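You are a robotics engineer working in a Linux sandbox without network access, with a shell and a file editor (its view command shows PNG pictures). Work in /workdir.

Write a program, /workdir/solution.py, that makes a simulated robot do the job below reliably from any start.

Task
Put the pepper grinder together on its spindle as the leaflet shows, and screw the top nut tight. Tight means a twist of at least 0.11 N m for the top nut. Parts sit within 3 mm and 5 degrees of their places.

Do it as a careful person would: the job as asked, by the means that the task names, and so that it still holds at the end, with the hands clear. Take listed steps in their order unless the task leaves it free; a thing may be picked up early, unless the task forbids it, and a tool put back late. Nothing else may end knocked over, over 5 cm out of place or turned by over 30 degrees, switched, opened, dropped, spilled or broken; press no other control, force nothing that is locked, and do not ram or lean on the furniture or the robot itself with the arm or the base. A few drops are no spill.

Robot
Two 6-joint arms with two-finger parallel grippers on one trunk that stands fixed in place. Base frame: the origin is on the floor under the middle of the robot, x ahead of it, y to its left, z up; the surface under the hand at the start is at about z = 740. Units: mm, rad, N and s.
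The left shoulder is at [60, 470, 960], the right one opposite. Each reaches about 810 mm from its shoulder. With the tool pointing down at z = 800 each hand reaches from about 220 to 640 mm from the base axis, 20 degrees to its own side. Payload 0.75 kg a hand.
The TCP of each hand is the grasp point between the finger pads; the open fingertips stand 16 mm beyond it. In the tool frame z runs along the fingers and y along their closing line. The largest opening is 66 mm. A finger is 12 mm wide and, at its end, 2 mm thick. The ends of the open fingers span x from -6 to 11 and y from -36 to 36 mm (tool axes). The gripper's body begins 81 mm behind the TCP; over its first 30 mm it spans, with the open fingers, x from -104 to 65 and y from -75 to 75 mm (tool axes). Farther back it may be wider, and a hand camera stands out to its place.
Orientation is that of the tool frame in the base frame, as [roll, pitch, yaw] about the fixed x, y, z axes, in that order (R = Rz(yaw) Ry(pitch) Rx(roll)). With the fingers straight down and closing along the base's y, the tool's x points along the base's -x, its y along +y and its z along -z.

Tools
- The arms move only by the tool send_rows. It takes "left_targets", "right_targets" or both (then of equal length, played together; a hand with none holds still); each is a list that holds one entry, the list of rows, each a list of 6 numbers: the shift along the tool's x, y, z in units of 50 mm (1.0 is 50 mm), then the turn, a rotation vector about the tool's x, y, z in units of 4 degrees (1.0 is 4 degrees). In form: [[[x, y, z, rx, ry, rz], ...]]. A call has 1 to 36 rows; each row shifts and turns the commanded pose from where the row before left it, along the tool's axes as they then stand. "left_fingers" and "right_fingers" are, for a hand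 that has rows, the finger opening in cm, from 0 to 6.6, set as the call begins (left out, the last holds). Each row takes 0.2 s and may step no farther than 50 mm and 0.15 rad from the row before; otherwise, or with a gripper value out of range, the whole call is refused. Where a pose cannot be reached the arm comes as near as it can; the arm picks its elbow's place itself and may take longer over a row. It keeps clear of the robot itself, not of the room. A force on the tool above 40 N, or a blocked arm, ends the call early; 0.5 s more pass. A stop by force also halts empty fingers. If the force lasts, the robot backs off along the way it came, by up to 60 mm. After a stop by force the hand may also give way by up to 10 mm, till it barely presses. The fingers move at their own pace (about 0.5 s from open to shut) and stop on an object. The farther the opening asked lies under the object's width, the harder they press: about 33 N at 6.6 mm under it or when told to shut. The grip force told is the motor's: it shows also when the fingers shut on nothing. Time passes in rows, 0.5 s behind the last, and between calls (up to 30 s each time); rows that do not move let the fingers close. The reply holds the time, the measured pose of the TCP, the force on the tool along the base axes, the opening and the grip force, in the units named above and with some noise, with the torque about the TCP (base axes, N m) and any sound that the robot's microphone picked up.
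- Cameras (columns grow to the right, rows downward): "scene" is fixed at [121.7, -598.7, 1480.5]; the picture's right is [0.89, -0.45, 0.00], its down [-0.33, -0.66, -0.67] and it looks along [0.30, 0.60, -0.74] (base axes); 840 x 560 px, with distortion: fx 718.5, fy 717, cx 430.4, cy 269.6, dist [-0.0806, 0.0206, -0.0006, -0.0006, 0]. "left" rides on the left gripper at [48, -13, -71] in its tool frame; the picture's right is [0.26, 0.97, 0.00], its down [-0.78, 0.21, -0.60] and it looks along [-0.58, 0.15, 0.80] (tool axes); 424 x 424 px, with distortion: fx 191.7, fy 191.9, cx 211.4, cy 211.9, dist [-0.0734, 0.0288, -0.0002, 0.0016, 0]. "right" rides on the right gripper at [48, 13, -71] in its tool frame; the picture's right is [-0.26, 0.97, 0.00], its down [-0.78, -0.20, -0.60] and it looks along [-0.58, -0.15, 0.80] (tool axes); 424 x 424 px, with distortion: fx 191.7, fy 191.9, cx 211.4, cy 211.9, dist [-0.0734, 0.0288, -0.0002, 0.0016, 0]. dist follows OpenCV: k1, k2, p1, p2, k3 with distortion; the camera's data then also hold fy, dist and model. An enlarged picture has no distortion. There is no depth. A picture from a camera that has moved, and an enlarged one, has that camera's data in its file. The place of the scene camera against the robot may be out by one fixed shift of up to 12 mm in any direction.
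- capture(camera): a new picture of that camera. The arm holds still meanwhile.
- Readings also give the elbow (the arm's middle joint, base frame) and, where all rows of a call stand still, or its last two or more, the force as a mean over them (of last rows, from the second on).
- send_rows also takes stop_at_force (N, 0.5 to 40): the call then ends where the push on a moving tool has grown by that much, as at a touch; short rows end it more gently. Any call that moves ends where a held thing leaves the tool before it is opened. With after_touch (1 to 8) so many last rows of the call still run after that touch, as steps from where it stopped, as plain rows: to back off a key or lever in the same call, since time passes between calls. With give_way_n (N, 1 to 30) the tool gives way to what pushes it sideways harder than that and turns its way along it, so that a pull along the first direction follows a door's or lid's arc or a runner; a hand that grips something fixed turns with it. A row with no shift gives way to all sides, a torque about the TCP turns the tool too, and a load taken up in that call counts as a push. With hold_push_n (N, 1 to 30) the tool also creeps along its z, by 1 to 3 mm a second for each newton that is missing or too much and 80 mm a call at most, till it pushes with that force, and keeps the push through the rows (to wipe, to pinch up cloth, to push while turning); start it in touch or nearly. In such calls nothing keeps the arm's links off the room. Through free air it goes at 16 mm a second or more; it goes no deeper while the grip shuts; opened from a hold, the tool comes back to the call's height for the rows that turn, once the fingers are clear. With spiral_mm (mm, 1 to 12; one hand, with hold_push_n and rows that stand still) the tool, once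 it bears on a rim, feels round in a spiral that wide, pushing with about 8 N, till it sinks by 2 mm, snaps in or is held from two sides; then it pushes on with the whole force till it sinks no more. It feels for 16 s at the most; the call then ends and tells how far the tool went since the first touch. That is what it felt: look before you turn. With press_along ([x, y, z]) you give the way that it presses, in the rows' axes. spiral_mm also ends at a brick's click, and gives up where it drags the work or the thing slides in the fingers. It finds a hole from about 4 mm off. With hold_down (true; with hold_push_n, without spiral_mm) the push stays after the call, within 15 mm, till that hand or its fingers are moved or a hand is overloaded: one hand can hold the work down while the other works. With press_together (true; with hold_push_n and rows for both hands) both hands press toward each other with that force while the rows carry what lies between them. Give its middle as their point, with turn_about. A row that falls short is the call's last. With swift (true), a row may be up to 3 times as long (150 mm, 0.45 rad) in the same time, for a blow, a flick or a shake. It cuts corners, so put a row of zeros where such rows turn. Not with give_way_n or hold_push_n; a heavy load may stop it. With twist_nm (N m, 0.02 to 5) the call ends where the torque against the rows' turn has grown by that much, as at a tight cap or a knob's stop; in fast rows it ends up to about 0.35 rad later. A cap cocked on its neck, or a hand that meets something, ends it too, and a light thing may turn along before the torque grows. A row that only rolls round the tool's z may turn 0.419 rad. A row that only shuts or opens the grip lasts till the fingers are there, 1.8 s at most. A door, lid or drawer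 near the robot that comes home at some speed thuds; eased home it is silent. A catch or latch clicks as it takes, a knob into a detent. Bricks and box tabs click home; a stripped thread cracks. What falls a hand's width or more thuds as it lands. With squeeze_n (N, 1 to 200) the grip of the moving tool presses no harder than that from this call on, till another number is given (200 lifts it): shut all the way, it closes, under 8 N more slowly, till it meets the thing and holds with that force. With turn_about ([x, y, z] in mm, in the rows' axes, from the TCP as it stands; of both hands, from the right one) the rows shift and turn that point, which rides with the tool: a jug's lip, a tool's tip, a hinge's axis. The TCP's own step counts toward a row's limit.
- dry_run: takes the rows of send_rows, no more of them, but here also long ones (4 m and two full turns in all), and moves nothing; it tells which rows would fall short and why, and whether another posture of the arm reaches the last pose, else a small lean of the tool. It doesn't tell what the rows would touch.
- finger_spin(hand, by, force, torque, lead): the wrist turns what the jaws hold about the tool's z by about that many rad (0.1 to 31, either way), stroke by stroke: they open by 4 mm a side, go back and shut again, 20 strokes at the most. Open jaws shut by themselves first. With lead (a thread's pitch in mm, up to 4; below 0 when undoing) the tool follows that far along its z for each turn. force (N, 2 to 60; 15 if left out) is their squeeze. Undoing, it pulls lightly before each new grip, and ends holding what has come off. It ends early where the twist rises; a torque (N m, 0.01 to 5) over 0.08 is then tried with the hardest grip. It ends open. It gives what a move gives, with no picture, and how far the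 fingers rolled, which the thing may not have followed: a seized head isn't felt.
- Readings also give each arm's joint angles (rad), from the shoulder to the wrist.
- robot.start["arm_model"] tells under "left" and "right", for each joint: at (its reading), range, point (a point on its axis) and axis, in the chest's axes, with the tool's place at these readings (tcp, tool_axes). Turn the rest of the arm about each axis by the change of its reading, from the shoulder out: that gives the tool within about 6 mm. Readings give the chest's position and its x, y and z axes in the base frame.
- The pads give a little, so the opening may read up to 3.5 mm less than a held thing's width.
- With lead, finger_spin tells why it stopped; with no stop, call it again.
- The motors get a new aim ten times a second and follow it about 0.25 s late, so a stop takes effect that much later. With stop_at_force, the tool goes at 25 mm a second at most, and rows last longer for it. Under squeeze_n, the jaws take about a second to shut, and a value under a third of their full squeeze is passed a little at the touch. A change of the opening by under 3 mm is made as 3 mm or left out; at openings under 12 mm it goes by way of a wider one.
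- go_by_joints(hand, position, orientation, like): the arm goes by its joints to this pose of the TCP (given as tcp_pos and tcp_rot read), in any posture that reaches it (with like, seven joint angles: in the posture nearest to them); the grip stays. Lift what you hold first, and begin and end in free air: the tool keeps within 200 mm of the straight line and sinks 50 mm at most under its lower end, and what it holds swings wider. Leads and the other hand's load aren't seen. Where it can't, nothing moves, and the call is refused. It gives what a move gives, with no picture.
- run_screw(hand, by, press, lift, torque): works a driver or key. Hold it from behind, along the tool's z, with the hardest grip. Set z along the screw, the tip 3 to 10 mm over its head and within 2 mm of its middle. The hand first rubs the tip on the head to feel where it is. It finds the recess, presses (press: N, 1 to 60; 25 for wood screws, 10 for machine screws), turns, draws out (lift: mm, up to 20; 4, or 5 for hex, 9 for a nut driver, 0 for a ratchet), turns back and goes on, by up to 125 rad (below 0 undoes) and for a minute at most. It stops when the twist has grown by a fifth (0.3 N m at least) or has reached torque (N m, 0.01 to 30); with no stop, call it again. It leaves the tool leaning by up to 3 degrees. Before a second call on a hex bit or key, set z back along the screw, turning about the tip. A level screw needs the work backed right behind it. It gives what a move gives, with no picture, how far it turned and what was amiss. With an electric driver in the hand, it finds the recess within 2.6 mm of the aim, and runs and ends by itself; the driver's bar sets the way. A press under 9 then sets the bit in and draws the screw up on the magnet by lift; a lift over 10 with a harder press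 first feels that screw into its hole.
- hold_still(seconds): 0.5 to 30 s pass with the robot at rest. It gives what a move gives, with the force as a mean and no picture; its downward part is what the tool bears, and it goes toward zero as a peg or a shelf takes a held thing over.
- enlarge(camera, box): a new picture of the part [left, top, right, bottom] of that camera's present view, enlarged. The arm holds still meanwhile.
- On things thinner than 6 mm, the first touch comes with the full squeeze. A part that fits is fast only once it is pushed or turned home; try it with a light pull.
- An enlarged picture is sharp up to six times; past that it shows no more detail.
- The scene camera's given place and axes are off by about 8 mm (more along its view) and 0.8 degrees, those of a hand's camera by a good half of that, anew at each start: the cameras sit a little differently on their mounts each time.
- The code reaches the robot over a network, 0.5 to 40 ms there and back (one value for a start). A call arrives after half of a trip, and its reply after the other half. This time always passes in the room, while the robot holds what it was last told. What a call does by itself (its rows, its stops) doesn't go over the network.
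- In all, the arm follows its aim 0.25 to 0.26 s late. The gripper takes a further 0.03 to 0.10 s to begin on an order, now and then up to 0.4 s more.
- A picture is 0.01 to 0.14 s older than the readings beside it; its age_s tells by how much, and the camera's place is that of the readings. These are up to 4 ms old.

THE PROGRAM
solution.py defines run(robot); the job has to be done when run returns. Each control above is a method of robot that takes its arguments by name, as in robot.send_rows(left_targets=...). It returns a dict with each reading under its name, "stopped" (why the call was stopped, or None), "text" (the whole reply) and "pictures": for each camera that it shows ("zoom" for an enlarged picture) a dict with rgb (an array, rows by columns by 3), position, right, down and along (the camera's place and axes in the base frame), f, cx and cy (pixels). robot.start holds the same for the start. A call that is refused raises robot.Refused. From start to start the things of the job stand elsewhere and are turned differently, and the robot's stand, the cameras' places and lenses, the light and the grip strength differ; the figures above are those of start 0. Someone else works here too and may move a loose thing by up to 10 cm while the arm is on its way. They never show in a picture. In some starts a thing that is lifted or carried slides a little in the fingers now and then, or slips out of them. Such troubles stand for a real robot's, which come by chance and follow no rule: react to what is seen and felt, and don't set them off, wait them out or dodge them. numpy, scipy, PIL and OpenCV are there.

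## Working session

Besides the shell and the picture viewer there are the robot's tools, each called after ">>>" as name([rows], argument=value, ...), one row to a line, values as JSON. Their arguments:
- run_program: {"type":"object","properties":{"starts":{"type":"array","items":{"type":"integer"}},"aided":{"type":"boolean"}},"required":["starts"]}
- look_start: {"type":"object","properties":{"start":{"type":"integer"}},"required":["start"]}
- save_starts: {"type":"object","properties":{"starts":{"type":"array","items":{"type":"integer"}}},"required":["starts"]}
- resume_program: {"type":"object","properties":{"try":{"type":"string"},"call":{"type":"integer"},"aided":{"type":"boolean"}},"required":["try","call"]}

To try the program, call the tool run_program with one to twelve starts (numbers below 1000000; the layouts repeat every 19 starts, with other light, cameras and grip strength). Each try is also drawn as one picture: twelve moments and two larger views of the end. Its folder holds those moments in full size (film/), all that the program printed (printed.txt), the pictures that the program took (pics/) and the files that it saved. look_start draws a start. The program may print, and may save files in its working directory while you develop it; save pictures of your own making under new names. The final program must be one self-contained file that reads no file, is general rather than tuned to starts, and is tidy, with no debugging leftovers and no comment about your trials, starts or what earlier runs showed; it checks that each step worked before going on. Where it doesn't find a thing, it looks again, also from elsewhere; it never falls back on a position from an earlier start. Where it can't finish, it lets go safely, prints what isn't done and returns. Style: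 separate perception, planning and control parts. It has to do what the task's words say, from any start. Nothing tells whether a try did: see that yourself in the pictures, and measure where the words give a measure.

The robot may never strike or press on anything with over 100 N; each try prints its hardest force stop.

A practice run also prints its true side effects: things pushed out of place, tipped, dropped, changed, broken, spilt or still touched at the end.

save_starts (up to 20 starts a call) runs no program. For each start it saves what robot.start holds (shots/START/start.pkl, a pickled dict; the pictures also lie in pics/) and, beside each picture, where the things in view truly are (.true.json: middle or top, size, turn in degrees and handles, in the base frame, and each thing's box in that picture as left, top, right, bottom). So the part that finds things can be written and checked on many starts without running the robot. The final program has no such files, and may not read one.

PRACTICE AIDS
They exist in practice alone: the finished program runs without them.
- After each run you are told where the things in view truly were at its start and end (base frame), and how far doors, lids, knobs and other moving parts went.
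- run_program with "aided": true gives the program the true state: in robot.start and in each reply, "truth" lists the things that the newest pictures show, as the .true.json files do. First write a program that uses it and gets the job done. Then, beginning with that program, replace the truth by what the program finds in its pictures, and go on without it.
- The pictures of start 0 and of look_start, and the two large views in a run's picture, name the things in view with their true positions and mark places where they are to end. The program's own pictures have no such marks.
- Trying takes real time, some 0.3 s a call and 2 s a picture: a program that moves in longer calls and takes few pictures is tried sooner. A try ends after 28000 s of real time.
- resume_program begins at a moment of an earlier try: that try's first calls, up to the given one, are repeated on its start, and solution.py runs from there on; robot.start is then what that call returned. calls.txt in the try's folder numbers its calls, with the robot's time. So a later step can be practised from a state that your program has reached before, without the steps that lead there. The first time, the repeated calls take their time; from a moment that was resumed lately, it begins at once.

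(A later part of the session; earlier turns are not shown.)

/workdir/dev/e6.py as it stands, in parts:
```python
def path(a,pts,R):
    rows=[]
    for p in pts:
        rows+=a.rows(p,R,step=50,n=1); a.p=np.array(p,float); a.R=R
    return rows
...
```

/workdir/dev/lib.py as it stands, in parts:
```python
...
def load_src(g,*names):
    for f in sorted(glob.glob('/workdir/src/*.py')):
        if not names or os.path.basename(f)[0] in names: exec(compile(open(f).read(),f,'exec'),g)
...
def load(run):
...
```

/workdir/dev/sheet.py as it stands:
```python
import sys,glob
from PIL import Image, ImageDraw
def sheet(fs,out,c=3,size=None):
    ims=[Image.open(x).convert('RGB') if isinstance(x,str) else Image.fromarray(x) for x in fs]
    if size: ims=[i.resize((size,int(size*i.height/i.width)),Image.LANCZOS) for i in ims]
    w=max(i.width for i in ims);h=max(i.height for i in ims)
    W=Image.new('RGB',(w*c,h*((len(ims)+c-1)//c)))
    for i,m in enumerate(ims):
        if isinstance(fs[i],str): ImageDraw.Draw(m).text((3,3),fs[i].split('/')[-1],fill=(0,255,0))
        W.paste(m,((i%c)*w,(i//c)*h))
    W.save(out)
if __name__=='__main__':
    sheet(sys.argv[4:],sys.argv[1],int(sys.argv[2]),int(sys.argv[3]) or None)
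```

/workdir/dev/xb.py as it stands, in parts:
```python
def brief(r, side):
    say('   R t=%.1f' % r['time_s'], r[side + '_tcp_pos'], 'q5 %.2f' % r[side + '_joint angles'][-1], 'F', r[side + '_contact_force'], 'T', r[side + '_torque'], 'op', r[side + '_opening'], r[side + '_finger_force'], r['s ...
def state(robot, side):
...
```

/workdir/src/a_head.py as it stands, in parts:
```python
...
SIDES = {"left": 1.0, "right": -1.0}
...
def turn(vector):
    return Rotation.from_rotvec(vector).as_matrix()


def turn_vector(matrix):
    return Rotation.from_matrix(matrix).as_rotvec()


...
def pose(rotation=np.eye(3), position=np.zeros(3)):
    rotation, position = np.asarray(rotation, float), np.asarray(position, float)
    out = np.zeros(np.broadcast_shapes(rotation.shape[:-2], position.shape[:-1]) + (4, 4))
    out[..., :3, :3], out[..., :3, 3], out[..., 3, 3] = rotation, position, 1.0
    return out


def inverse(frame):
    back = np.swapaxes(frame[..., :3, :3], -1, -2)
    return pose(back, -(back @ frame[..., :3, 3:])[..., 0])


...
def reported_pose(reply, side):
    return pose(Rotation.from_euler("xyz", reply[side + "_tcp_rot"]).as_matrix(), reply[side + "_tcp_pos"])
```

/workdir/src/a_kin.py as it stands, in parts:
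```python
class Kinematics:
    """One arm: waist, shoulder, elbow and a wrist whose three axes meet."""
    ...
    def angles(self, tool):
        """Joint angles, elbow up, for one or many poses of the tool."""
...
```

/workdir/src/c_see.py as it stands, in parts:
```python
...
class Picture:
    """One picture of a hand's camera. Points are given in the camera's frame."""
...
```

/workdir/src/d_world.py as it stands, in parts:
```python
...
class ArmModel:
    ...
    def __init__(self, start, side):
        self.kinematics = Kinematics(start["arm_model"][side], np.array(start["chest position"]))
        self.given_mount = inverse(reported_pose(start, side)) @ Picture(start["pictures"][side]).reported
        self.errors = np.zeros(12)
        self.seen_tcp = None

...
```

View /workdir/start0/pics/000_scene.png

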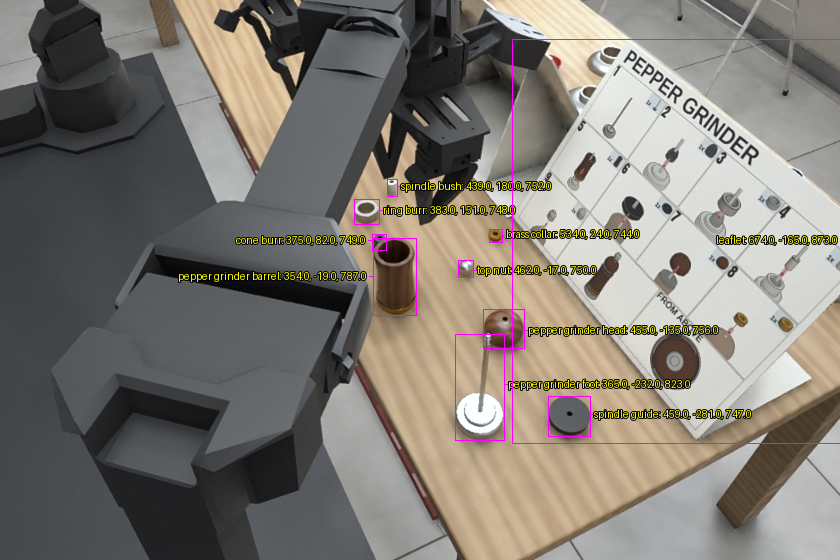

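```bash
cd /workdir && ls runs | tail -20; ls runs/020_start1; grep -n "" runs/020_start1/out.txt | awk -F: '$1>=1' | sed -n '/PICKED cone/,$p' | head -70 | cut -c1-220; cat dev/showfit.py dev/crops.py dev/lib.py
```

```text
013_start0
013_start11
013_start3
013_start5
014_start11
015_start11
016_start11
017_start11
018_start11
019_start0
019_start1
019_start11
019_start2
019_start3
019_start4
020_start0
020_start1
020_start11
020_start3
020_start4
calls.txt
film
film.png
log.pkl
out.txt
pics
printed.txt
snap_127.pkl
snap_146.pkl
solution.py
59:158 PICKED cone right tilt 30 yaw 50 grip at [ 1.12  0.37 13.58] axis [-0.5  -0.   -0.87] ([452.0, 37.0, 767.0], 1)
60:159       r go rows 12 [314.34 -41.76 940.75] miss [-0.22  0.05 -8.55] [-0.9  0.5 -0.2] F [ 8. 10. -4.] op 20.0
61:161     locate measure_hold cone 0.91 [312.76 -35.12 930.67] d [ 0.01 -0.12  0.07] tilt 0.0
62:161     hold [ 1.18  0.41 13.46] [-29.88  -0.22]
63:162     locate sight_tip base 0.87 [288.94 -45.05 750.18] d [ 0.15 -0.01 -0.21] tilt 0.1
64:162       true ('foot', 282, -46, 823, 88, 0) ('nut', 382, -19, 750, 21, 0)
65:163     locate sight_tip tip 0.74 [289.58 -45.27 908.01] d [ 0.66 -0.21  0.33] tilt 0.2
66:164       r go rows 5 [270.32 -59.7  943.31] miss [ 2.75 -0.79 -5.84] [-0.7  0.1  0.1] F [ 9. 12. -1.] op 20.0
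67:166     locate measure_hold cone 0.84 [268.56 -53.06 933.28] d [ 0.    0.02 -0.  ] tilt 0.0
68:166     hold [ 1.17  0.4  13.47] [-29.84  -0.22]
69:167     locate sight_tip base 0.84 [288.84 -45.15 750.33] d [-0.09 -0.09  0.14] tilt 0.1
70:167       true ('foot', 282, -46, 823, 88, 0) ('nut', 382, -19, 750, 21, 0)
71:168     locate sight_tip tip 0.69 [289.07 -45.48 908.16] d [ 0.24 -0.32  0.33] tilt 0.2
72:168   TIP [289.17 -44.66 907.42] ([282.0, -46.0, 823.0], 0)
73:169       r enter rows 6 [292.1  -49.33 942.59] miss [0.65 0.55 5.9 ] [ 0.2 -0.4  0.1] F [1. 2. 4.] op 20.0
74:170       r settle rows 5 [291.54 -50.31 928.95] miss [ 0.1  -0.42  0.27] [ 0.2 -0.5  0.2] F [1. 1. 4.] op 20.0
75:172     locate measure_hold cone 0.88 [290.07 -43.3  918.92] d [ 0.    0.01 -0.  ] tilt 0.0
76:172     hold [ 1.17  0.39 13.48] [-29.87  -0.21]
77:173       r enter rows 2 [291.5  -49.93 926.72] miss [ 0.06 -0.03  1.03] [ 0.3 -0.5  0.3] F [1. 0. 6.] op 20.0
78:174       r enter rows 1 [291.59 -49.75 926.79] miss [0.14 0.15 3.1 ] [ 0.4 -0.2 -0.1] F [ 0. -2.  7.] op 20.0
79:175       r enter rows 1 [291.85 -48.96 926.67] miss [0.4  0.93 4.98] [ 0.7 -0.1 -0.3] F [-0. -1. 10.] op 20.0
80:176       r enter rows 4 [291.05 -52.83 935.11] miss [ -0.39  -2.93 -16.58] [-1.4  1.1 -0.3] F [ 2.  1. -8.] op 20.0
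81:176   ENTER cone False
82:177       r go rows 4 [312.87 -42.34 949.62] miss [-2.07 -0.99  1.27] [-0. -0.  0.] F [-9. -9. -2.] op 20.0
83:179     locate measure_hold cone 0.90 [311.06 -35.42 939.47] d [-0.   -0.02  0.01] tilt 0.2
84:179     hold [ 1.18  0.4  13.46] [-30.04  -0.3 ]
85:180     locate sight_tip base 0.87 [288.55 -45.14 750.19] d [-0.62 -0.48  0.69] tilt 0.1
86:180       true ('foot', 282, -46, 823, 88, 0) ('nut', 382, -19, 750, 21, 0)
87:181     locate sight_tip tip 0.71 [288.58 -44.34 906.95] d [ 0.04  0.8  -0.74] tilt 0.3
88:182       r go rows 5 [270.39 -59.02 941.77] miss [ 2.44 -0.57 -6.42] [-0.7  0.2  0.2] F [ 9. 11. -1.] op 20.0
89:184     locate measure_hold cone 0.82 [268.61 -52.34 931.73] d [0. 0. 0.] tilt 0.0
90:184     hold [ 1.18  0.4  13.46] [-30.01  -0.32]
91:185     locate sight_tip base 0.84 [288.71 -45.11 750.19] d [ 0.18  0.04 -0.  ] tilt 0.1
92:185       true ('foot', 282, -46, 823, 88, 0) ('nut', 382, -19, 750, 21, 0)
93:186     locate sight_tip tip 0.73 [288.92 -45.4  908.05] d [ 0.21 -0.28  0.36] tilt 0.2
94:186   TIP [288.93 -44.94 907.65] ([282.0, -46.0, 823.0], 0)
95:187       r enter rows 6 [291.6  -49.85 942.67] miss [0.39 0.34 5.78] [ 0.1 -0.3  0.2] F [2. 2. 4.] op 20.0
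96:188       r settle rows 5 [291.12 -49.82 928.82] miss [-0.09  0.37 -0.07] [ 0.2 -0.2 -0. ] F [1. 1. 5.] op 20.0
97:190     locate measure_hold cone 0.86 [289.42 -43.32 918.63] d [-0. -0. -0.] tilt 0.0
98:190     hold [ 1.18  0.4  13.46] [-30.04  -0.33]
99:191       r enter rows 2 [291.08 -49.75 926.5 ] miss [-0.13  0.45  0.61] [ 0.3 -0.2 -0. ] F [1. 2. 5.] op 20.0
100:192       r enter rows 1 [291.64 -48.65 926.79] miss [0.44 1.55 2.9 ] [ 0.6 -0.2 -0.2] F [1. 2. 8.] op 20.0
101:193       r enter rows 1 [291.81 -48.17 926.86] miss [0.61 2.03 4.97] [ 0.9 -0.1 -0.2] F [ 3.  2. 11.] op 20.0
102:194       r enter rows 4 [290.01 -53.05 934.8 ] miss [ -1.19  -2.86 -17.09] [-1.1  1.1 -0.3] F [ 0.  1. -7.] op 20.0
103:194   ENTER cone False
104:195       r go rows 4 [311.46 -41.92 949.74] miss [-3.23 -0.28  1.38] [-0.2 -0.   0. ] F [-9. -9. -2.] op 20.0
105:197     locate measure_hold cone 0.90 [309.87 -34.99 939.61] d [0.   0.01 0.  ] tilt 0.2
106:197     hold [ 1.18  0.4  13.46] [-30.2   -0.39]
107:198     locate sight_tip base 0.89 [288.82 -45.14 750.32] d [-0.12 -0.2   0.82] tilt 0.1
108:198       true ('foot', 282, -46, 823, 88, 0) ('nut', 382, -19, 750, 21, 0)
109:199     locate sight_tip tip 0.71 [288.79 -44.32 907.06] d [-0.03  0.83 -0.76] tilt 0.2
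110:200       r go rows 5 [269.89 -59.12 941.78] miss [ 2.18 -0.37 -6.34] [-0.8  0.1  0.4] F [ 9. 10. -1.] op 20.0
111:202     locate measure_hold cone 0.82 [268.38 -52.73 931.75] d [ 0.   -0.    0.01] tilt 0.1
112:202     hold [ 1.18  0.4  13.45] [-30.14  -0.41]
113:203     locate sight_tip base 0.84 [288.76 -45.27 750.25] d [-0.05 -0.12 -0.07] tilt 0.1
114:203       true ('foot', 282, -46, 823, 88, 0) ('nut', 382, -19, 750, 21, 0)
115:204     locate sight_tip tip 0.72 [289.02 -44.53 907.29] d [ 0.27  0.75 -0.46] tilt 0.3
116:204   TIP [288.99 -44.65 907.41] ([282.0, -46.0, 823.0], 0)
117:205       r enter rows 6 [291.35 -49.04 942.7 ] miss [0.09 0.88 6.06] [ 0.4 -0.5  0.1] F [2. 0. 5.] op 20.0
118:206       r settle rows 5 [291.77 -50.83 928.7 ] miss [ 0.51 -0.9   0.06] [-0.4 -0.   0. ] F [2. 1. 5.] op 20.0
119:207       r settle rows 5 [291.8  -48.85 928.65] miss [0.54 1.08 0.02] [0.1 0.  0.1] F [2. 0. 4.] op 20.0
120:208       r settle rows 5 [290.79 -49.88 926.81] miss [-0.47  0.05 -1.82] [0.1 0.2 0.3] F [3. 3. 3.] op 20.0
121:209       r settle rows 5 [292.22 -50.43 928.23] miss [ 0.96 -0.51 -0.41] [ 0.1 -0.3 -0.2] F [2. 3. 4.] op 20.0
122:210       r settle rows 5 [291.41 -50.14 928.9 ] miss [ 0.16 -0.22  0.26] [ 0.1 -0.1 -0.1] F [2. 1. 4.] op 20.0
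123:212     locate measure_hold cone 0.88 [289.98 -43.36 918.85] d [ 0. -0. -0.] tilt 0.1
124:212     hold [ 1.18  0.4  13.45] [-30.2  -0.4]
125:213       r enter rows 2 [291.58 -49.86 926.48] miss [0.32 0.07 0.84] [ 0.1 -0.1 -0.1] F [1. 0. 5.] op 20.0
126:214       r enter rows 1 [291.64 -49.27 926.77] miss [0.39 0.67 3.14] [ 0.4 -0.1 -0.2] F [1. 0. 8.] op 19.8
127:215       r enter rows 1 [291.81 -48.57 926.86] miss [0.56 1.36 5.22] [ 0.7 -0.1 -0.3] F [ 1. -0.  9.] op 19.8
128:216       r enter rows 4 [290.31 -52.25 935.88] miss [ -0.94  -2.31 -15.75] [-1.3  1.4 -0.6] F [ 1.  0. -8.] op 19.8
"""showfit.py run out call[:name] ... : draw guess (red) and fit (green) on the zoom of logged fits"""
import sys; sys.path.insert(0,'/workdir/dev')
from replay import *
def solid_of(n): return {'base':BARE_FOOT,'tip':SPINDLE_END,'?':SPINDLE_ROD}.get(n) or SOLIDS[n]
def pics_for(P,call):
    """wide picture and the zooms of the view to which this fit belongs"""
    before=[p for p in P if p['i']<call]
    k=max(i for i,p in enumerate(before) if not p['zoom'])
    return before[k],before[k+1:]
def hidden_of(f):
    fingers=finger_shadow(f['mount'],f['opening'],0.02)
    fr=[(solid_of(n),inverse(p)) for n,p in f['others']]
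    return lambda pts: np.any([fingers(pts)]+[s.hides(transform(q,pts),q[:3,3]) for s,q in fr],0)
def best_zoom(P,f):
    w,zs=pics_for(P,f['call']); wide=Picture(w['p']); so=solid_of(f['name'])
    pts=outline(wide,so,f['fit'],hidden_of(f)).points
    if len(pts)==0: return wide,wide
    return wide,max([Picture(z['p']) for z in zs]+[wide],key=lambda z:z.focal[0]*z.shows(z.project(pts)).mean()**6)
if __name__=='__main__':
    D,P=load(sys.argv[1]); ims=[]
    for a in sys.argv[3:]:
        c,_,n=a.partition(':')
        for f in D['fits']:
            if f['call']==int(c) and (not n or n.rstrip('w') in (f['name'],'')):
                wide,z=best_zoom(P,f); so=solid_of(f['name'])
                if a.endswith('w'): ims.append(draw(wide,so,f['fit'],hidden_of(f)))
                im=draw(z,so,f['fit'],hidden_of(f)); im=cv2.resize(im,(424,424),interpolation=cv2.INTER_AREA)
                cv2.putText(im,'%d %s %.2f'%(f['call'],f['name'],f['score']),(5,18),0,.6,(255,255,0),2); ims.append(im)
    while len(ims)%min(len(ims),4): ims.append(ims[0]*0)
    k=min(len(ims),4)
    cv2.imwrite('/workdir/view/'+sys.argv[2]+'.png',np.vstack([np.hstack(ims[i:i+k]) for i in range(0,len(ims),k)])[...,::-1])
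"""crops.py out name run... : tight crops of logged fits, raw above and with the outline below"""
import sys; sys.path.insert(0,'/workdir/dev')
from showfit import *
def gather(runs,name,tags=None):
    L=[]
    for r in runs:
        D,P=load(r)
        for f in D['fits']:
            if f['name']==name and (not tags or f['tag'] in tags):
                w,z=best_zoom(P,f); L.append((z,f['fit'],f['score'],hidden_of(f),f,r))
    return L
def crop(z,so,pl,hid,size=280,mark=True,label=''):
    pts=outline(z,so,pl,hid); u=pts.pixels
    if len(u)<3: return np.zeros((size,size,3),np.uint8)
    m=(u.min(0)+u.max(0))/2; h=np.ptp(u,axis=0).max()/2+12; k=size/2/h
    im=cv2.warpAffine(z.rgb.astype(np.uint8),np.array([[k,0,size/2-k*m[0]],[0,k,size/2-k*m[1]]]),(size,size),flags=cv2.INTER_CUBIC)
    if mark:
        for a,b in ((u-m)*k+size/2): cv2.circle(im,(int(a*16),int(b*16)),11,(0,255,0),-1,cv2.LINE_AA,4)
    cv2.putText(im,label,(3,14),0,.45,(255,255,0),1)
    return im
if __name__=='__main__':
    L=gather(sys.argv[3:],sys.argv[2]); so=solid_of(sys.argv[2])
    L=[L[i] for i in np.linspace(0,len(L)-1,min(12,len(L))).astype(int)]
    sheet([crop(z,so,pl,h,label='%s %d %.2f'%(r[4:],f['call'],s)) for z,pl,s,h,f,r in L],'/workdir/view/'+sys.argv[1]+'.png',6)
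import pickle,sys,glob,os,time
sys.path.insert(0,'/workdir/dev')
from sheet import sheet
def load_src(g,*names):
    for f in sorted(glob.glob('/workdir/src/*.py')):
        if not names or os.path.basename(f)[0] in names: exec(compile(open(f).read(),f,'exec'),g)
import numpy as np, cv2
np.set_printoptions(precision=2,suppress=True,linewidth=200)
NAMES={'pepper grinder foot':'foot','cone burr':'cone','ring burr':'ring','spindle bush':'bush','pepper grinder barrel':'barrel','spindle guide':'guide','pepper grinder head':'head','brass collar':'collar','top nut':'nut'}
def load(run):
    D=pickle.load(open(f'/workdir/runs/{run}/log.pkl','rb')); last=D['start']; pics=[]
    for i,l in enumerate(D['log']):
        if 'time_s' in l['r']: last=l['r']
        for c,p in l['r']['pictures'].items():
            p=dict(p); p['rgb']=cv2.imdecode(p['rgb'],cv2.IMREAD_UNCHANGED)
            pics.append(dict(i=i,side=l['kw'].get('camera'),zoom=c=='zoom',p=p,tag=l['tag'],r=last,truth={NAMES[t['name']]:t for t in l['r'].get('truth',[]) or [] if t['name'] in NAMES}))
    return D,pics
```

```bash
cd /workdir && cat > dev/t_mount.py <<'EOF'
import sys; sys.path.insert(0,'/workdir/dev')
from lib import *
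load_src(globals(),'a','b','c')
for run in sys.argv[1:]:
    D=pickle.load(open(f'/workdir/runs/{run}/log.pkl','rb'))
    st=D['start']
    for side in SIDES:
        m0=inverse(reported_pose(st,side))@Picture(st['pictures'][side]).reported
        rows=[]; last=st
        for l in D['log']:
            if 'time_s' in l['r'] and side+'_tcp_pos' in l['r']: last=l['r']
            if l['name']=='capture' and l['kw']['camera']==side:
                p=dict(l['r']['pictures'][side]); p['rgb']=np.zeros((4,4,3))
                d=inverse(reported_pose(last,side))@Picture(p).reported@inverse(m0)
                rows.append(np.r_[d[:3,3],np.degrees(turn_vector(d[:3,:3]))])
        rows=np.array(rows); print(run,side,len(rows),'median',np.median(rows,0),'mad',1.48*np.median(abs(rows-np.median(rows,0)),0), m0[:3,3])
print(D['log'][-1]['r'].keys()); print([l for l in D['log'] if l['name']=='capture'][-1]['r']['text'][:600])
EOF
python3 dev/t_mount.py 020_start1 020_start0 020_start3 020_start11 020_start4
```

```text
020_start1 left 8 median [-0.53  0.09 -0.19 -0.03 -0.    0.07] mad [0.44 0.45 0.23 0.05 0.03 0.05] [ 48.19 -13.67 -71.25]
020_start1 right 29 median [-0.96 -1.04  0.32  0.03 -0.18 -0.02] mad [0.39 0.38 0.23 0.07 0.06 0.03] [ 48.33  13.65 -70.58]
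020_start0 left 32 median [ 0.02  0.74  0.25 -0.    0.03  0.  ] mad [0.24 0.7  0.16 0.04 0.04 0.04] [ 47.45 -13.11 -71.25]
020_start0 right 12 median [-0.12  0.35 -0.17 -0.04  0.01  0.01] mad [0.41 0.25 0.17 0.05 0.04 0.02] [ 48.54  12.76 -70.41]
020_start3 left 14 median [-0.45 -0.73  0.08  0.07  0.03 -0.04] mad [0.46 0.56 0.11 0.06 0.06 0.03] [ 48.94 -12.56 -71.47]
020_start3 right 69 median [ 0.4  -0.69  0.07  0.04 -0.05 -0.  ] mad [0.37 0.39 0.27 0.06 0.07 0.04] [ 47.26  13.12 -70.37]
020_start11 left 56 median [-0.4  -0.34 -0.27  0.02 -0.08 -0.02] mad [0.39 0.44 0.19 0.07 0.04 0.04] [ 48.53 -13.07 -71.14]
020_start11 right 20 median [ 0.72 -0.31  0.12 -0.03  0.01  0.07] mad [0.25 0.45 0.14 0.06 0.06 0.04] [ 47.03  13.3  -70.42]
020_start4 left 8 median [ 0.13 -0.39 -0.44  0.02 -0.03  0.05] mad [0.2  0.2  0.12 0.03 0.04 0.03] [ 48.2  -11.62 -71.1 ]
020_start4 right 11 median [ 1.03  0.23  0.07 -0.05 -0.02 -0.04] mad [0.33 0.25 0.12 0.05 0.04 0.02] [ 47.38  11.95 -70.51]
dict_keys(['stopped', 'text', '1.30 times; it has an f, cx and cy of its own', 'truth', 'pictures'])
taken
```

```bash
cd /workdir && cat > dev/t_mount2.py <<'EOF'
import sys; sys.path.insert(0,'/workdir/dev')
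from lib import *
load_src(globals(),'a','b','c')
D=pickle.load(open(f'/workdir/runs/{sys.argv[1]}/log.pkl','rb'))
st=D['start']
print(st['text'][:1500])
for s in SIDES: print({k:v for k,v in st['pictures'][s].items() if k!='rgb'})
side='right'
for i,l in enumerate(D['log']):
    if not int(sys.argv[2])<=i<int(sys.argv[3]): continue
    r=l['r']
    if side+'_tcp_pos' in r:
        print(i+1,l['name'],r['time_s'],r['right_tcp_pos'],r['right_tcp_rot'],r['right_joint angles'],'| L',r['left_tcp_pos'],r['left_tcp_rot'])
    for c,p in r['pictures'].items():
        print(i+1,'   ',l['name'],c,np.array(p['position']),p.get('age_s'),np.array(p['along']).round(4).tolist())
EOF
python3 dev/t_mount2.py 020_start1 156 192
```

```text
time_s: 0.0
left_tcp_pos: [314.7, 160.5, 1073.2]
left_tcp_rot: [3.129, -0.009, 3.138]
left_contact_force: [-0.1, 0.3, -0.3]
left_torque: [-0.02, -0.01, -0.01]
left_opening: 66.0
left_finger_force: 0.1
left_joint angles: [0.881, 0.154, 0.0, 1.332, 0.0, 1.672, 0.878]
left_elbow: [127.1, 389.1, 1247.0]
right_tcp_pos: [402.3, -106.6, 963.1]
right_tcp_rot: [-3.13, -0.01, -3.136]
right_contact_force: [-0.1, 0.0, -0.5]
right_torque: [-0.02, -0.02, -0.03]
right_opening: 66.0
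right_finger_force: 0.1
right_joint angles: [0.815, 0.532, 0.0, 1.124, 0.0, 1.503, 0.81]
right_elbow: [200.1, -322.0, 1187.9]
chest position: [-0.0, 0.1, 960.0]
chest axes: [[1.0, 0.0, 0.0], [0.0, 1.0, 0.0], [0.0, 0.0, 1.0]]
{'position': array([ 267.1,  146.1, 1144.7]), 'right': array([-0.25,  0.97,  0.02]), 'down': array([0.78, 0.2 , 0.59]), 'along': array([ 0.57,  0.16, -0.81]), 'f': 191.7, 'cx': 211.4, 'cy': 211.9, 'fy': 191.9, 'dist': array([-0.07,  0.03, -0.  ,  0.  ,  0.  ]), 'model': 'radial', 'age_s': 0.106}
{'position': array([ 354.6,  -92.4, 1034. ]), 'right': array([ 0.25,  0.97, -0.01]), 'down': array([ 0.78, -0.19,  0.59]), 'along': array([ 0.57, -0.16, -0.81]), 'f': 191.7, 'cx': 211.4, 'cy': 211.9, 'fy': 191.9, 'dist': array([-0.07,  0.03, -0.  ,  0.  ,  0.  ]), 'model': 'radial', 'age_s': 0.093}
157     capture right [396.  -23.8 817.4] 0.092 [0.6845, 0.573, -0.4507]
158     enlarge zoom [396.  -23.8 817.4] 0.109 [0.6844, 0.5729, -0.4508]
159 send_rows 120.7 [310.2, -44.9, 944.4] [3.091, 0.534, -1.255] [0.85, 0.356, 0.0, 1.571, 0.565, 1.047, -1.299] | L [279.1, 448.8, 1047.9] [-3.131, -0.002, 3.141]
160     capture right [ 325.7 -120.6  981. ] 0.09 [-0.178, 0.8988, -0.4006]
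161     enlarge zoom [ 325.7 -120.6  981. ] 0.097 [-0.178, 0.8988, -0.4006]
162     enlarge zoom [ 325.7 -120.6  981. ] 0.087 [-0.1781, 0.8987, -0.4006]
163     enlarge zoom [ 325.7 -120.6  981. ] 0.086 [-0.1781, 0.8987, -0.4006]
164 send_rows 122.6 [266.1, -62.9, 946.4] [3.098, 0.533, -1.248] [0.906, 0.223, 0.0, 1.763, 0.576, 0.967, -1.29] | L [279.1, 448.8, 1047.9] [-3.131, -0.002, 3.141]
165     capture right [ 281.4 -138.6  983.1] 0.102 [-0.1785, 0.8985, -0.4012]
166     enlarge zoom [ 281.4 -138.6  983.1] 0.098 [-0.1785, 0.8985, -0.4012]
167     enlarge zoom [ 281.4 -138.6  983.1] 0.108 [-0.1784, 0.8985, -0.4012]
168     enlarge zoom [ 281.4 -138.6  983.1] 0.095 [-0.1784, 0.8985, -0.4012]
169 send_rows 124.7 [288.0, -52.5, 945.9] [3.115, 0.546, -1.239] [0.878, 0.279, 0.0, 1.686, 0.581, 0.979, -1.314] | L [279.1, 448.8, 1047.9] [-3.131, -0.002, 3.141]
170 send_rows 126.2 [287.6, -53.4, 932.3] [3.117, 0.546, -1.239] [0.878, 0.295, 0.0, 1.712, 0.599, 0.944, -1.344] | L [279.1, 448.8, 1047.9] [-3.131, -0.002, 3.141]
171     capture right [ 302.5 -129.6  967.7] 0.096 [-0.172, 0.9059, -0.387]
172     enlarge zoom [ 302.5 -129.6  967.6] 0.102 [-0.1719, 0.906, -0.3869]
173 send_rows 127.2 [287.6, -53.0, 930.1] [3.117, 0.548, -1.237] [0.878, 0.3, 0.0, 1.714, 0.604, 0.939, -1.351] | L [279.1, 448.8, 1047.9] [-3.131, -0.002, 3.141]
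174 send_rows 127.9 [287.7, -52.8, 930.2] [3.112, 0.551, -1.246] [0.876, 0.3, 0.0, 1.714, 0.609, 0.939, -1.351] | L [279.1, 448.8, 1047.9] [-3.131, -0.002, 3.141]
175 send_rows 128.7 [288.0, -52.0, 930.1] [3.112, 0.557, -1.25] [0.874, 0.3, 0.0, 1.716, 0.614, 0.935, -1.351] | L [279.1, 448.8, 1047.9] [-3.131, -0.002, 3.141]
176 send_rows 130.0 [286.9, -55.9, 938.6] [3.076, 0.529, -1.265] [0.874, 0.298, 0.0, 1.681, 0.576, 1.004, -1.299] | L [279.1, 448.8, 1047.9] [-3.131, -0.002, 3.141]
177 send_rows 131.3 [308.7, -45.5, 953.2] [3.107, 0.546, -1.243] [0.85, 0.333, 0.0, 1.578, 0.569, 1.047, -1.304] | L [279.1, 448.8, 1047.9] [-3.131, -0.002, 3.141]
178     capture right [ 323.8 -121.6  988.6] 0.108 [-0.1771, 0.9043, -0.3883]
179     enlarge zoom [ 323.8 -121.6  988.6] 0.105 [-0.1772, 0.9043, -0.3885]
180     enlarge zoom [ 323.8 -121.6  988.6] 0.115 [-0.1773, 0.9042, -0.3886]
181     enlarge zoom [ 323.9 -121.6  988.6] 0.115 [-0.1773, 0.9042, -0.3886]
182 send_rows 133.2 [266.2, -62.2, 944.9] [3.096, 0.534, -1.248] [0.906, 0.227, 0.0, 1.763, 0.578, 0.963, -1.293] | L [279.1, 448.8, 1047.9] [-3.131, -0.002, 3.141]
183     capture right [ 281.5 -137.9  981.5] 0.097 [-0.1787, 0.8987, -0.4006]
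184     enlarge zoom [ 281.5 -137.9  981.5] 0.104 [-0.1787, 0.8987, -0.4006]
185     enlarge zoom [ 281.4 -137.9  981.5] 0.114 [-0.1787, 0.8987, -0.4006]
186     enlarge zoom [ 281.4 -137.9  981.5] 0.103 [-0.1787, 0.8987, -0.4006]
187 send_rows 135.3 [287.5, -53.0, 946.0] [3.115, 0.548, -1.237] [0.878, 0.279, 0.0, 1.686, 0.583, 0.981, -1.318] | L [279.1, 448.8, 1047.9] [-3.131, -0.002, 3.141]
188 send_rows 136.8 [287.2, -52.9, 932.2] [3.114, 0.55, -1.244] [0.878, 0.297, 0.0, 1.712, 0.602, 0.944, -1.344] | L [279.1, 448.8, 1047.9] [-3.131, -0.002, 3.141]
189     capture right [ 301.9 -129.7  967.2] 0.094 [-0.1718, 0.9071, -0.3844]
190     enlarge zoom [ 301.9 -129.7  967.2] 0.091 [-0.1718, 0.9071, -0.3844]
191 send_rows 137.8 [287.2, -52.8, 929.9] [3.114, 0.552, -1.244] [0.878, 0.298, 0.0, 1.716, 0.607, 0.937, -1.349] | L [279.1, 448.8, 1047.9] [-3.131, -0.002, 3.141]
192 send_rows 138.6 [287.8, -51.7, 930.2] [3.116, 0.557, -1.246] [0.876, 0.298, 0.0, 1.717, 0.614, 0.932, -1.353] | L [279.1, 448.8, 1047.9] [-3.131, -0.002, 3.141]
```

```bash
cd /workdir && cat > dev/t_mount3.py <<'EOF'
import sys; sys.path.insert(0,'/workdir/dev')
from lib import *
load_src(globals(),'a','b','c')
np.set_printoptions(precision=2)
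for side in SIDES:
  for run in sys.argv[1:]:
    D=pickle.load(open(f'/workdir/runs/{run}/log.pkl','rb'))
    st=D['start']
    K=Kinematics(st['arm_model'][side], np.array(st['chest position']))
    m0=inverse(reported_pose(st,side))@Picture(st['pictures'][side]).reported
    R=[];C=[];J=[]; last=st
    for l in D['log']:
        if 'time_s' in l['r'] and side+'_tcp_pos' in l['r']: last=l['r']
        if l['name']=='capture' and l['kw']['camera']==side:
            p=dict(l['r']['pictures'][side]); p['rgb']=np.zeros((4,4,3))
            R.append(reported_pose(last,side)); C.append(Picture(p).reported); J.append(last[side+'_joint angles'])
    R,C,J=map(np.array,(R,C,J))
    if len(R)<25: continue
    J=J[:,[0,1,3,4,5,6]]
    M=inverse(R)@C
    m=pose(Rotation.from_matrix(M[:,:3,:3]).mean().as_matrix(),M[:,:3,3].mean(0))
    def res(x):
        mm=pose(turn(x[3:6])@m[:3,:3],m[:3,3]+x[:3])
        d=K.angles(C@inverse(mm))-K.angles(R)
        return (d-x[6:]).ravel()*1000
    a=least_squares(lambda x:res(np.r_[x,np.zeros(6)]),np.zeros(6)); b=least_squares(res,np.zeros(12))
    print(run,side,len(R),'mount',m[:3,3]+a.x[:3],'sd',a.fun.reshape(-1,6).std(0),'| with offsets',m[:3,3]+b.x[:3],b.x[6:]*1000,'sd',b.fun.reshape(-1,6).std(0))
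    # base frame offset
    def res2(x):
        mm=pose(turn(x[3:6])@m[:3,:3],m[:3,3]+x[:3]); T=C@inverse(mm)
        return np.c_[T[:,:3,3]-R[:,:3,3]-x[6:9],300*(turn_vector(T[:,:3,:3]@R[:,:3,:3].transpose(0,2,1))-x[9:])].ravel()
    c=least_squares(res2,np.zeros(12)); print('     base offsets',m[:3,3]+c.x[:3],c.x[6:9],c.x[9:]*1000,'sd',c.fun.reshape(-1,6).std(0))
    A=K.angles(R); 
    for sg in (1,):
        d=[(A[:,k]-np.sign(np.corrcoef(A[:,k],J[:,k])[0,1])*J[:,k]).std()*1000 for k in range(6)]; print('     reading vs joints sd',np.array(d))
        A=K.angles(C@inverse(pose(turn(a.x[3:6])@m[:3,:3],m[:3,3]+a.x[:3])))
        d=[(A[:,k]-np.sign(np.corrcoef(A[:,k],J[:,k])[0,1])*J[:,k]).std()*1000 for k in range(6)]; print('     camera vs joints sd',np.array(d))
EOF
python3 dev/t_mount3.py 020_start1 020_start0 020_start3 020_start11 019_start0 019_start2
```

```text
020_start0 left 32 mount [ 47.08 -12.68 -71.31] sd [1.06 1.23 2.22 1.01 1.45 1.41] | with offsets [ 47.51 -13.67 -71.42] [ 0.47  2.68 -3.72 -0.14  0.87 21.86] sd [0.54 0.84 1.56 0.87 1.47 1.11]
     base offsets [ 48.06 -12.78 -70.89] [ 0.67 -0.42  0.35] [-0.23  0.18 -1.6 ] sd [0.14 0.14 0.17 0.17 0.18 0.22]
     reading vs joints sd [0.61 0.91 0.97 1.25 1.06 1.32]
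     camera vs joints sd [1.16 1.31 2.09 0.96 1.45 1.7 ]
020_start11 left 56 mount [ 48.11 -13.11 -71.32] sd [0.59 0.83 1.55 0.99 1.37 1.54] | with offsets [ 48.42 -11.8  -70.97] [ -1.26  -0.32  -0.54  -0.83   1.44 -23.81] sd [0.53 0.78 1.39 1.01 1.22 1.59]
     base offsets [ 48.07 -12.63 -70.91] [-0.79 -0.38  0.26] [0.14 1.19 2.13] sd [0.16 0.2  0.17 0.16 0.21 0.25]
     reading vs joints sd [0.68 1.02 1.43 1.36 1.31 1.41]
     camera vs joints sd [0.83 0.86 1.36 1.36 1.39 1.32]Traceback (most recent call last):
  File "/workdir/dev/t_mount3.py", line 7, in <module>
    D=pickle.load(open(f'/workdir/runs/{run}/log.pkl','rb'))
                  ~~~~^^^^^^^^^^^^^^^^^^^^^^^^^^^^^^^^^^^^^
FileNotFoundError: [Errno 2] No such file or directory: '/workdir/runs/019_start0/log.pkl'
```

```bash
cd /workdir && ls runs/*/log.pkl | tr '\n' ' '; python3 dev/t_mount3.py $(ls -d runs/*/log.pkl | cut -d/ -f2 | tail -12) 2>&1 | grep -v "vs joints"
```

```text
runs/003_start0/log.pkl runs/004_start18/log.pkl runs/005_start0/log.pkl runs/005_start15/log.pkl runs/005_start3/log.pkl runs/005_start6/log.pkl runs/006_start3/log.pkl runs/008_start3/log.pkl runs/010_start0/log.pkl runs/010_start1/log.pkl runs/010_start2/log.pkl runs/010_start3/log.pkl runs/010_start4/log.pkl runs/010_start5/log.pkl runs/010_start6/log.pkl runs/010_start7/log.pkl runs/010_start8/log.pkl runs/010_start9/log.pkl runs/011_start10/log.pkl runs/011_start11/log.pkl runs/011_start12/log.pkl runs/011_start14/log.pkl runs/011_start16/log.pkl runs/011_start17/log.pkl runs/012_start11/log.pkl runs/012_start3/log.pkl runs/013_start0/log.pkl runs/013_start11/log.pkl runs/013_start3/log.pkl runs/013_start5/log.pkl runs/014_start11/log.pkl runs/015_start11/log.pkl runs/016_start11/log.pkl runs/017_start11/log.pkl runs/018_start11/log.pkl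 runs/020_start0/log.pkl runs/020_start1/log.pkl runs/020_start11/log.pkl runs/020_start3/log.pkl runs/020_start4/log.pkl 020_start0 left 32 mount [ 47.08 -12.68 -71.31] sd [1.06 1.23 2.22 1.01 1.45 1.41] | with offsets [ 47.51 -13.67 -71.42] [ 0.47  2.68 -3.72 -0.14  0.87 21.86] sd [0.54 0.84 1.56 0.87 1.47 1.11]
     base offsets [ 48.06 -12.78 -70.89] [ 0.67 -0.42  0.35] [-0.23  0.18 -1.6 ] sd [0.14 0.14 0.17 0.17 0.18 0.22]
020_start11 left 56 mount [ 48.11 -13.11 -71.32] sd [0.59 0.83 1.55 0.99 1.37 1.54] | with offsets [ 48.42 -11.8  -70.97] [ -1.26  -0.32  -0.54  -0.83   1.44 -23.81] sd [0.53 0.78 1.39 1.01 1.22 1.59]
     base offsets [ 48.07 -12.63 -70.91] [-0.79 -0.38  0.26] [0.14 1.19 2.13] sd [0.16 0.2  0.17 0.16 0.21 0.25]
013_start3 right 39 mount [ 47.62  12.78 -70.76] sd [0.52 1.08 2.   0.98 1.53 1.15] | with offsets [ 48.34  11.57 -71.06] [-1.38  2.75 -2.5   1.18 -0.09 22.12] sd [0.49 0.74 1.44 0.82 1.27 1.09]
     base offsets [ 48.05  12.65 -70.93] [ 0.71  0.08 -0.52] [ 0.39  1.47 -1.1 ] sd [0.16 0.16 0.16 0.16 0.17 0.19]
020_start1 right 29 mount [ 47.54  12.77 -70.31] sd [0.79 0.84 1.15 1.12 1.1  1.33] | with offsets [ 48.35  11.87 -70.37] [ 0.79  1.49 -2.34  1.77  0.16 19.06] sd [0.5  0.64 0.81 0.8  0.94 1.17]
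     base offsets [ 47.99  12.86 -70.87] [-0.17  0.99 -0.36] [1.97 0.63 2.27] sd [0.14 0.15 0.17 0.16 0.17 0.23]
020_start3 right 69 mount [ 47.64  12.22 -71.14] sd [0.92 1.12 2.35 0.87 1.5  1.75] | with offsets [ 47.36  14.46 -71.5 ] [ -1.34   3.99  -3.22   1.31  -0.29 -41.25] sd [0.67 0.86 1.89 0.8  1.53 1.31]
     base offsets [ 48.05  12.63 -70.88] [ 0.72  0.11 -0.47] [ 0.66  1.39 -1.65] sd [0.15 0.13 0.17 0.17 0.17 0.27]
```

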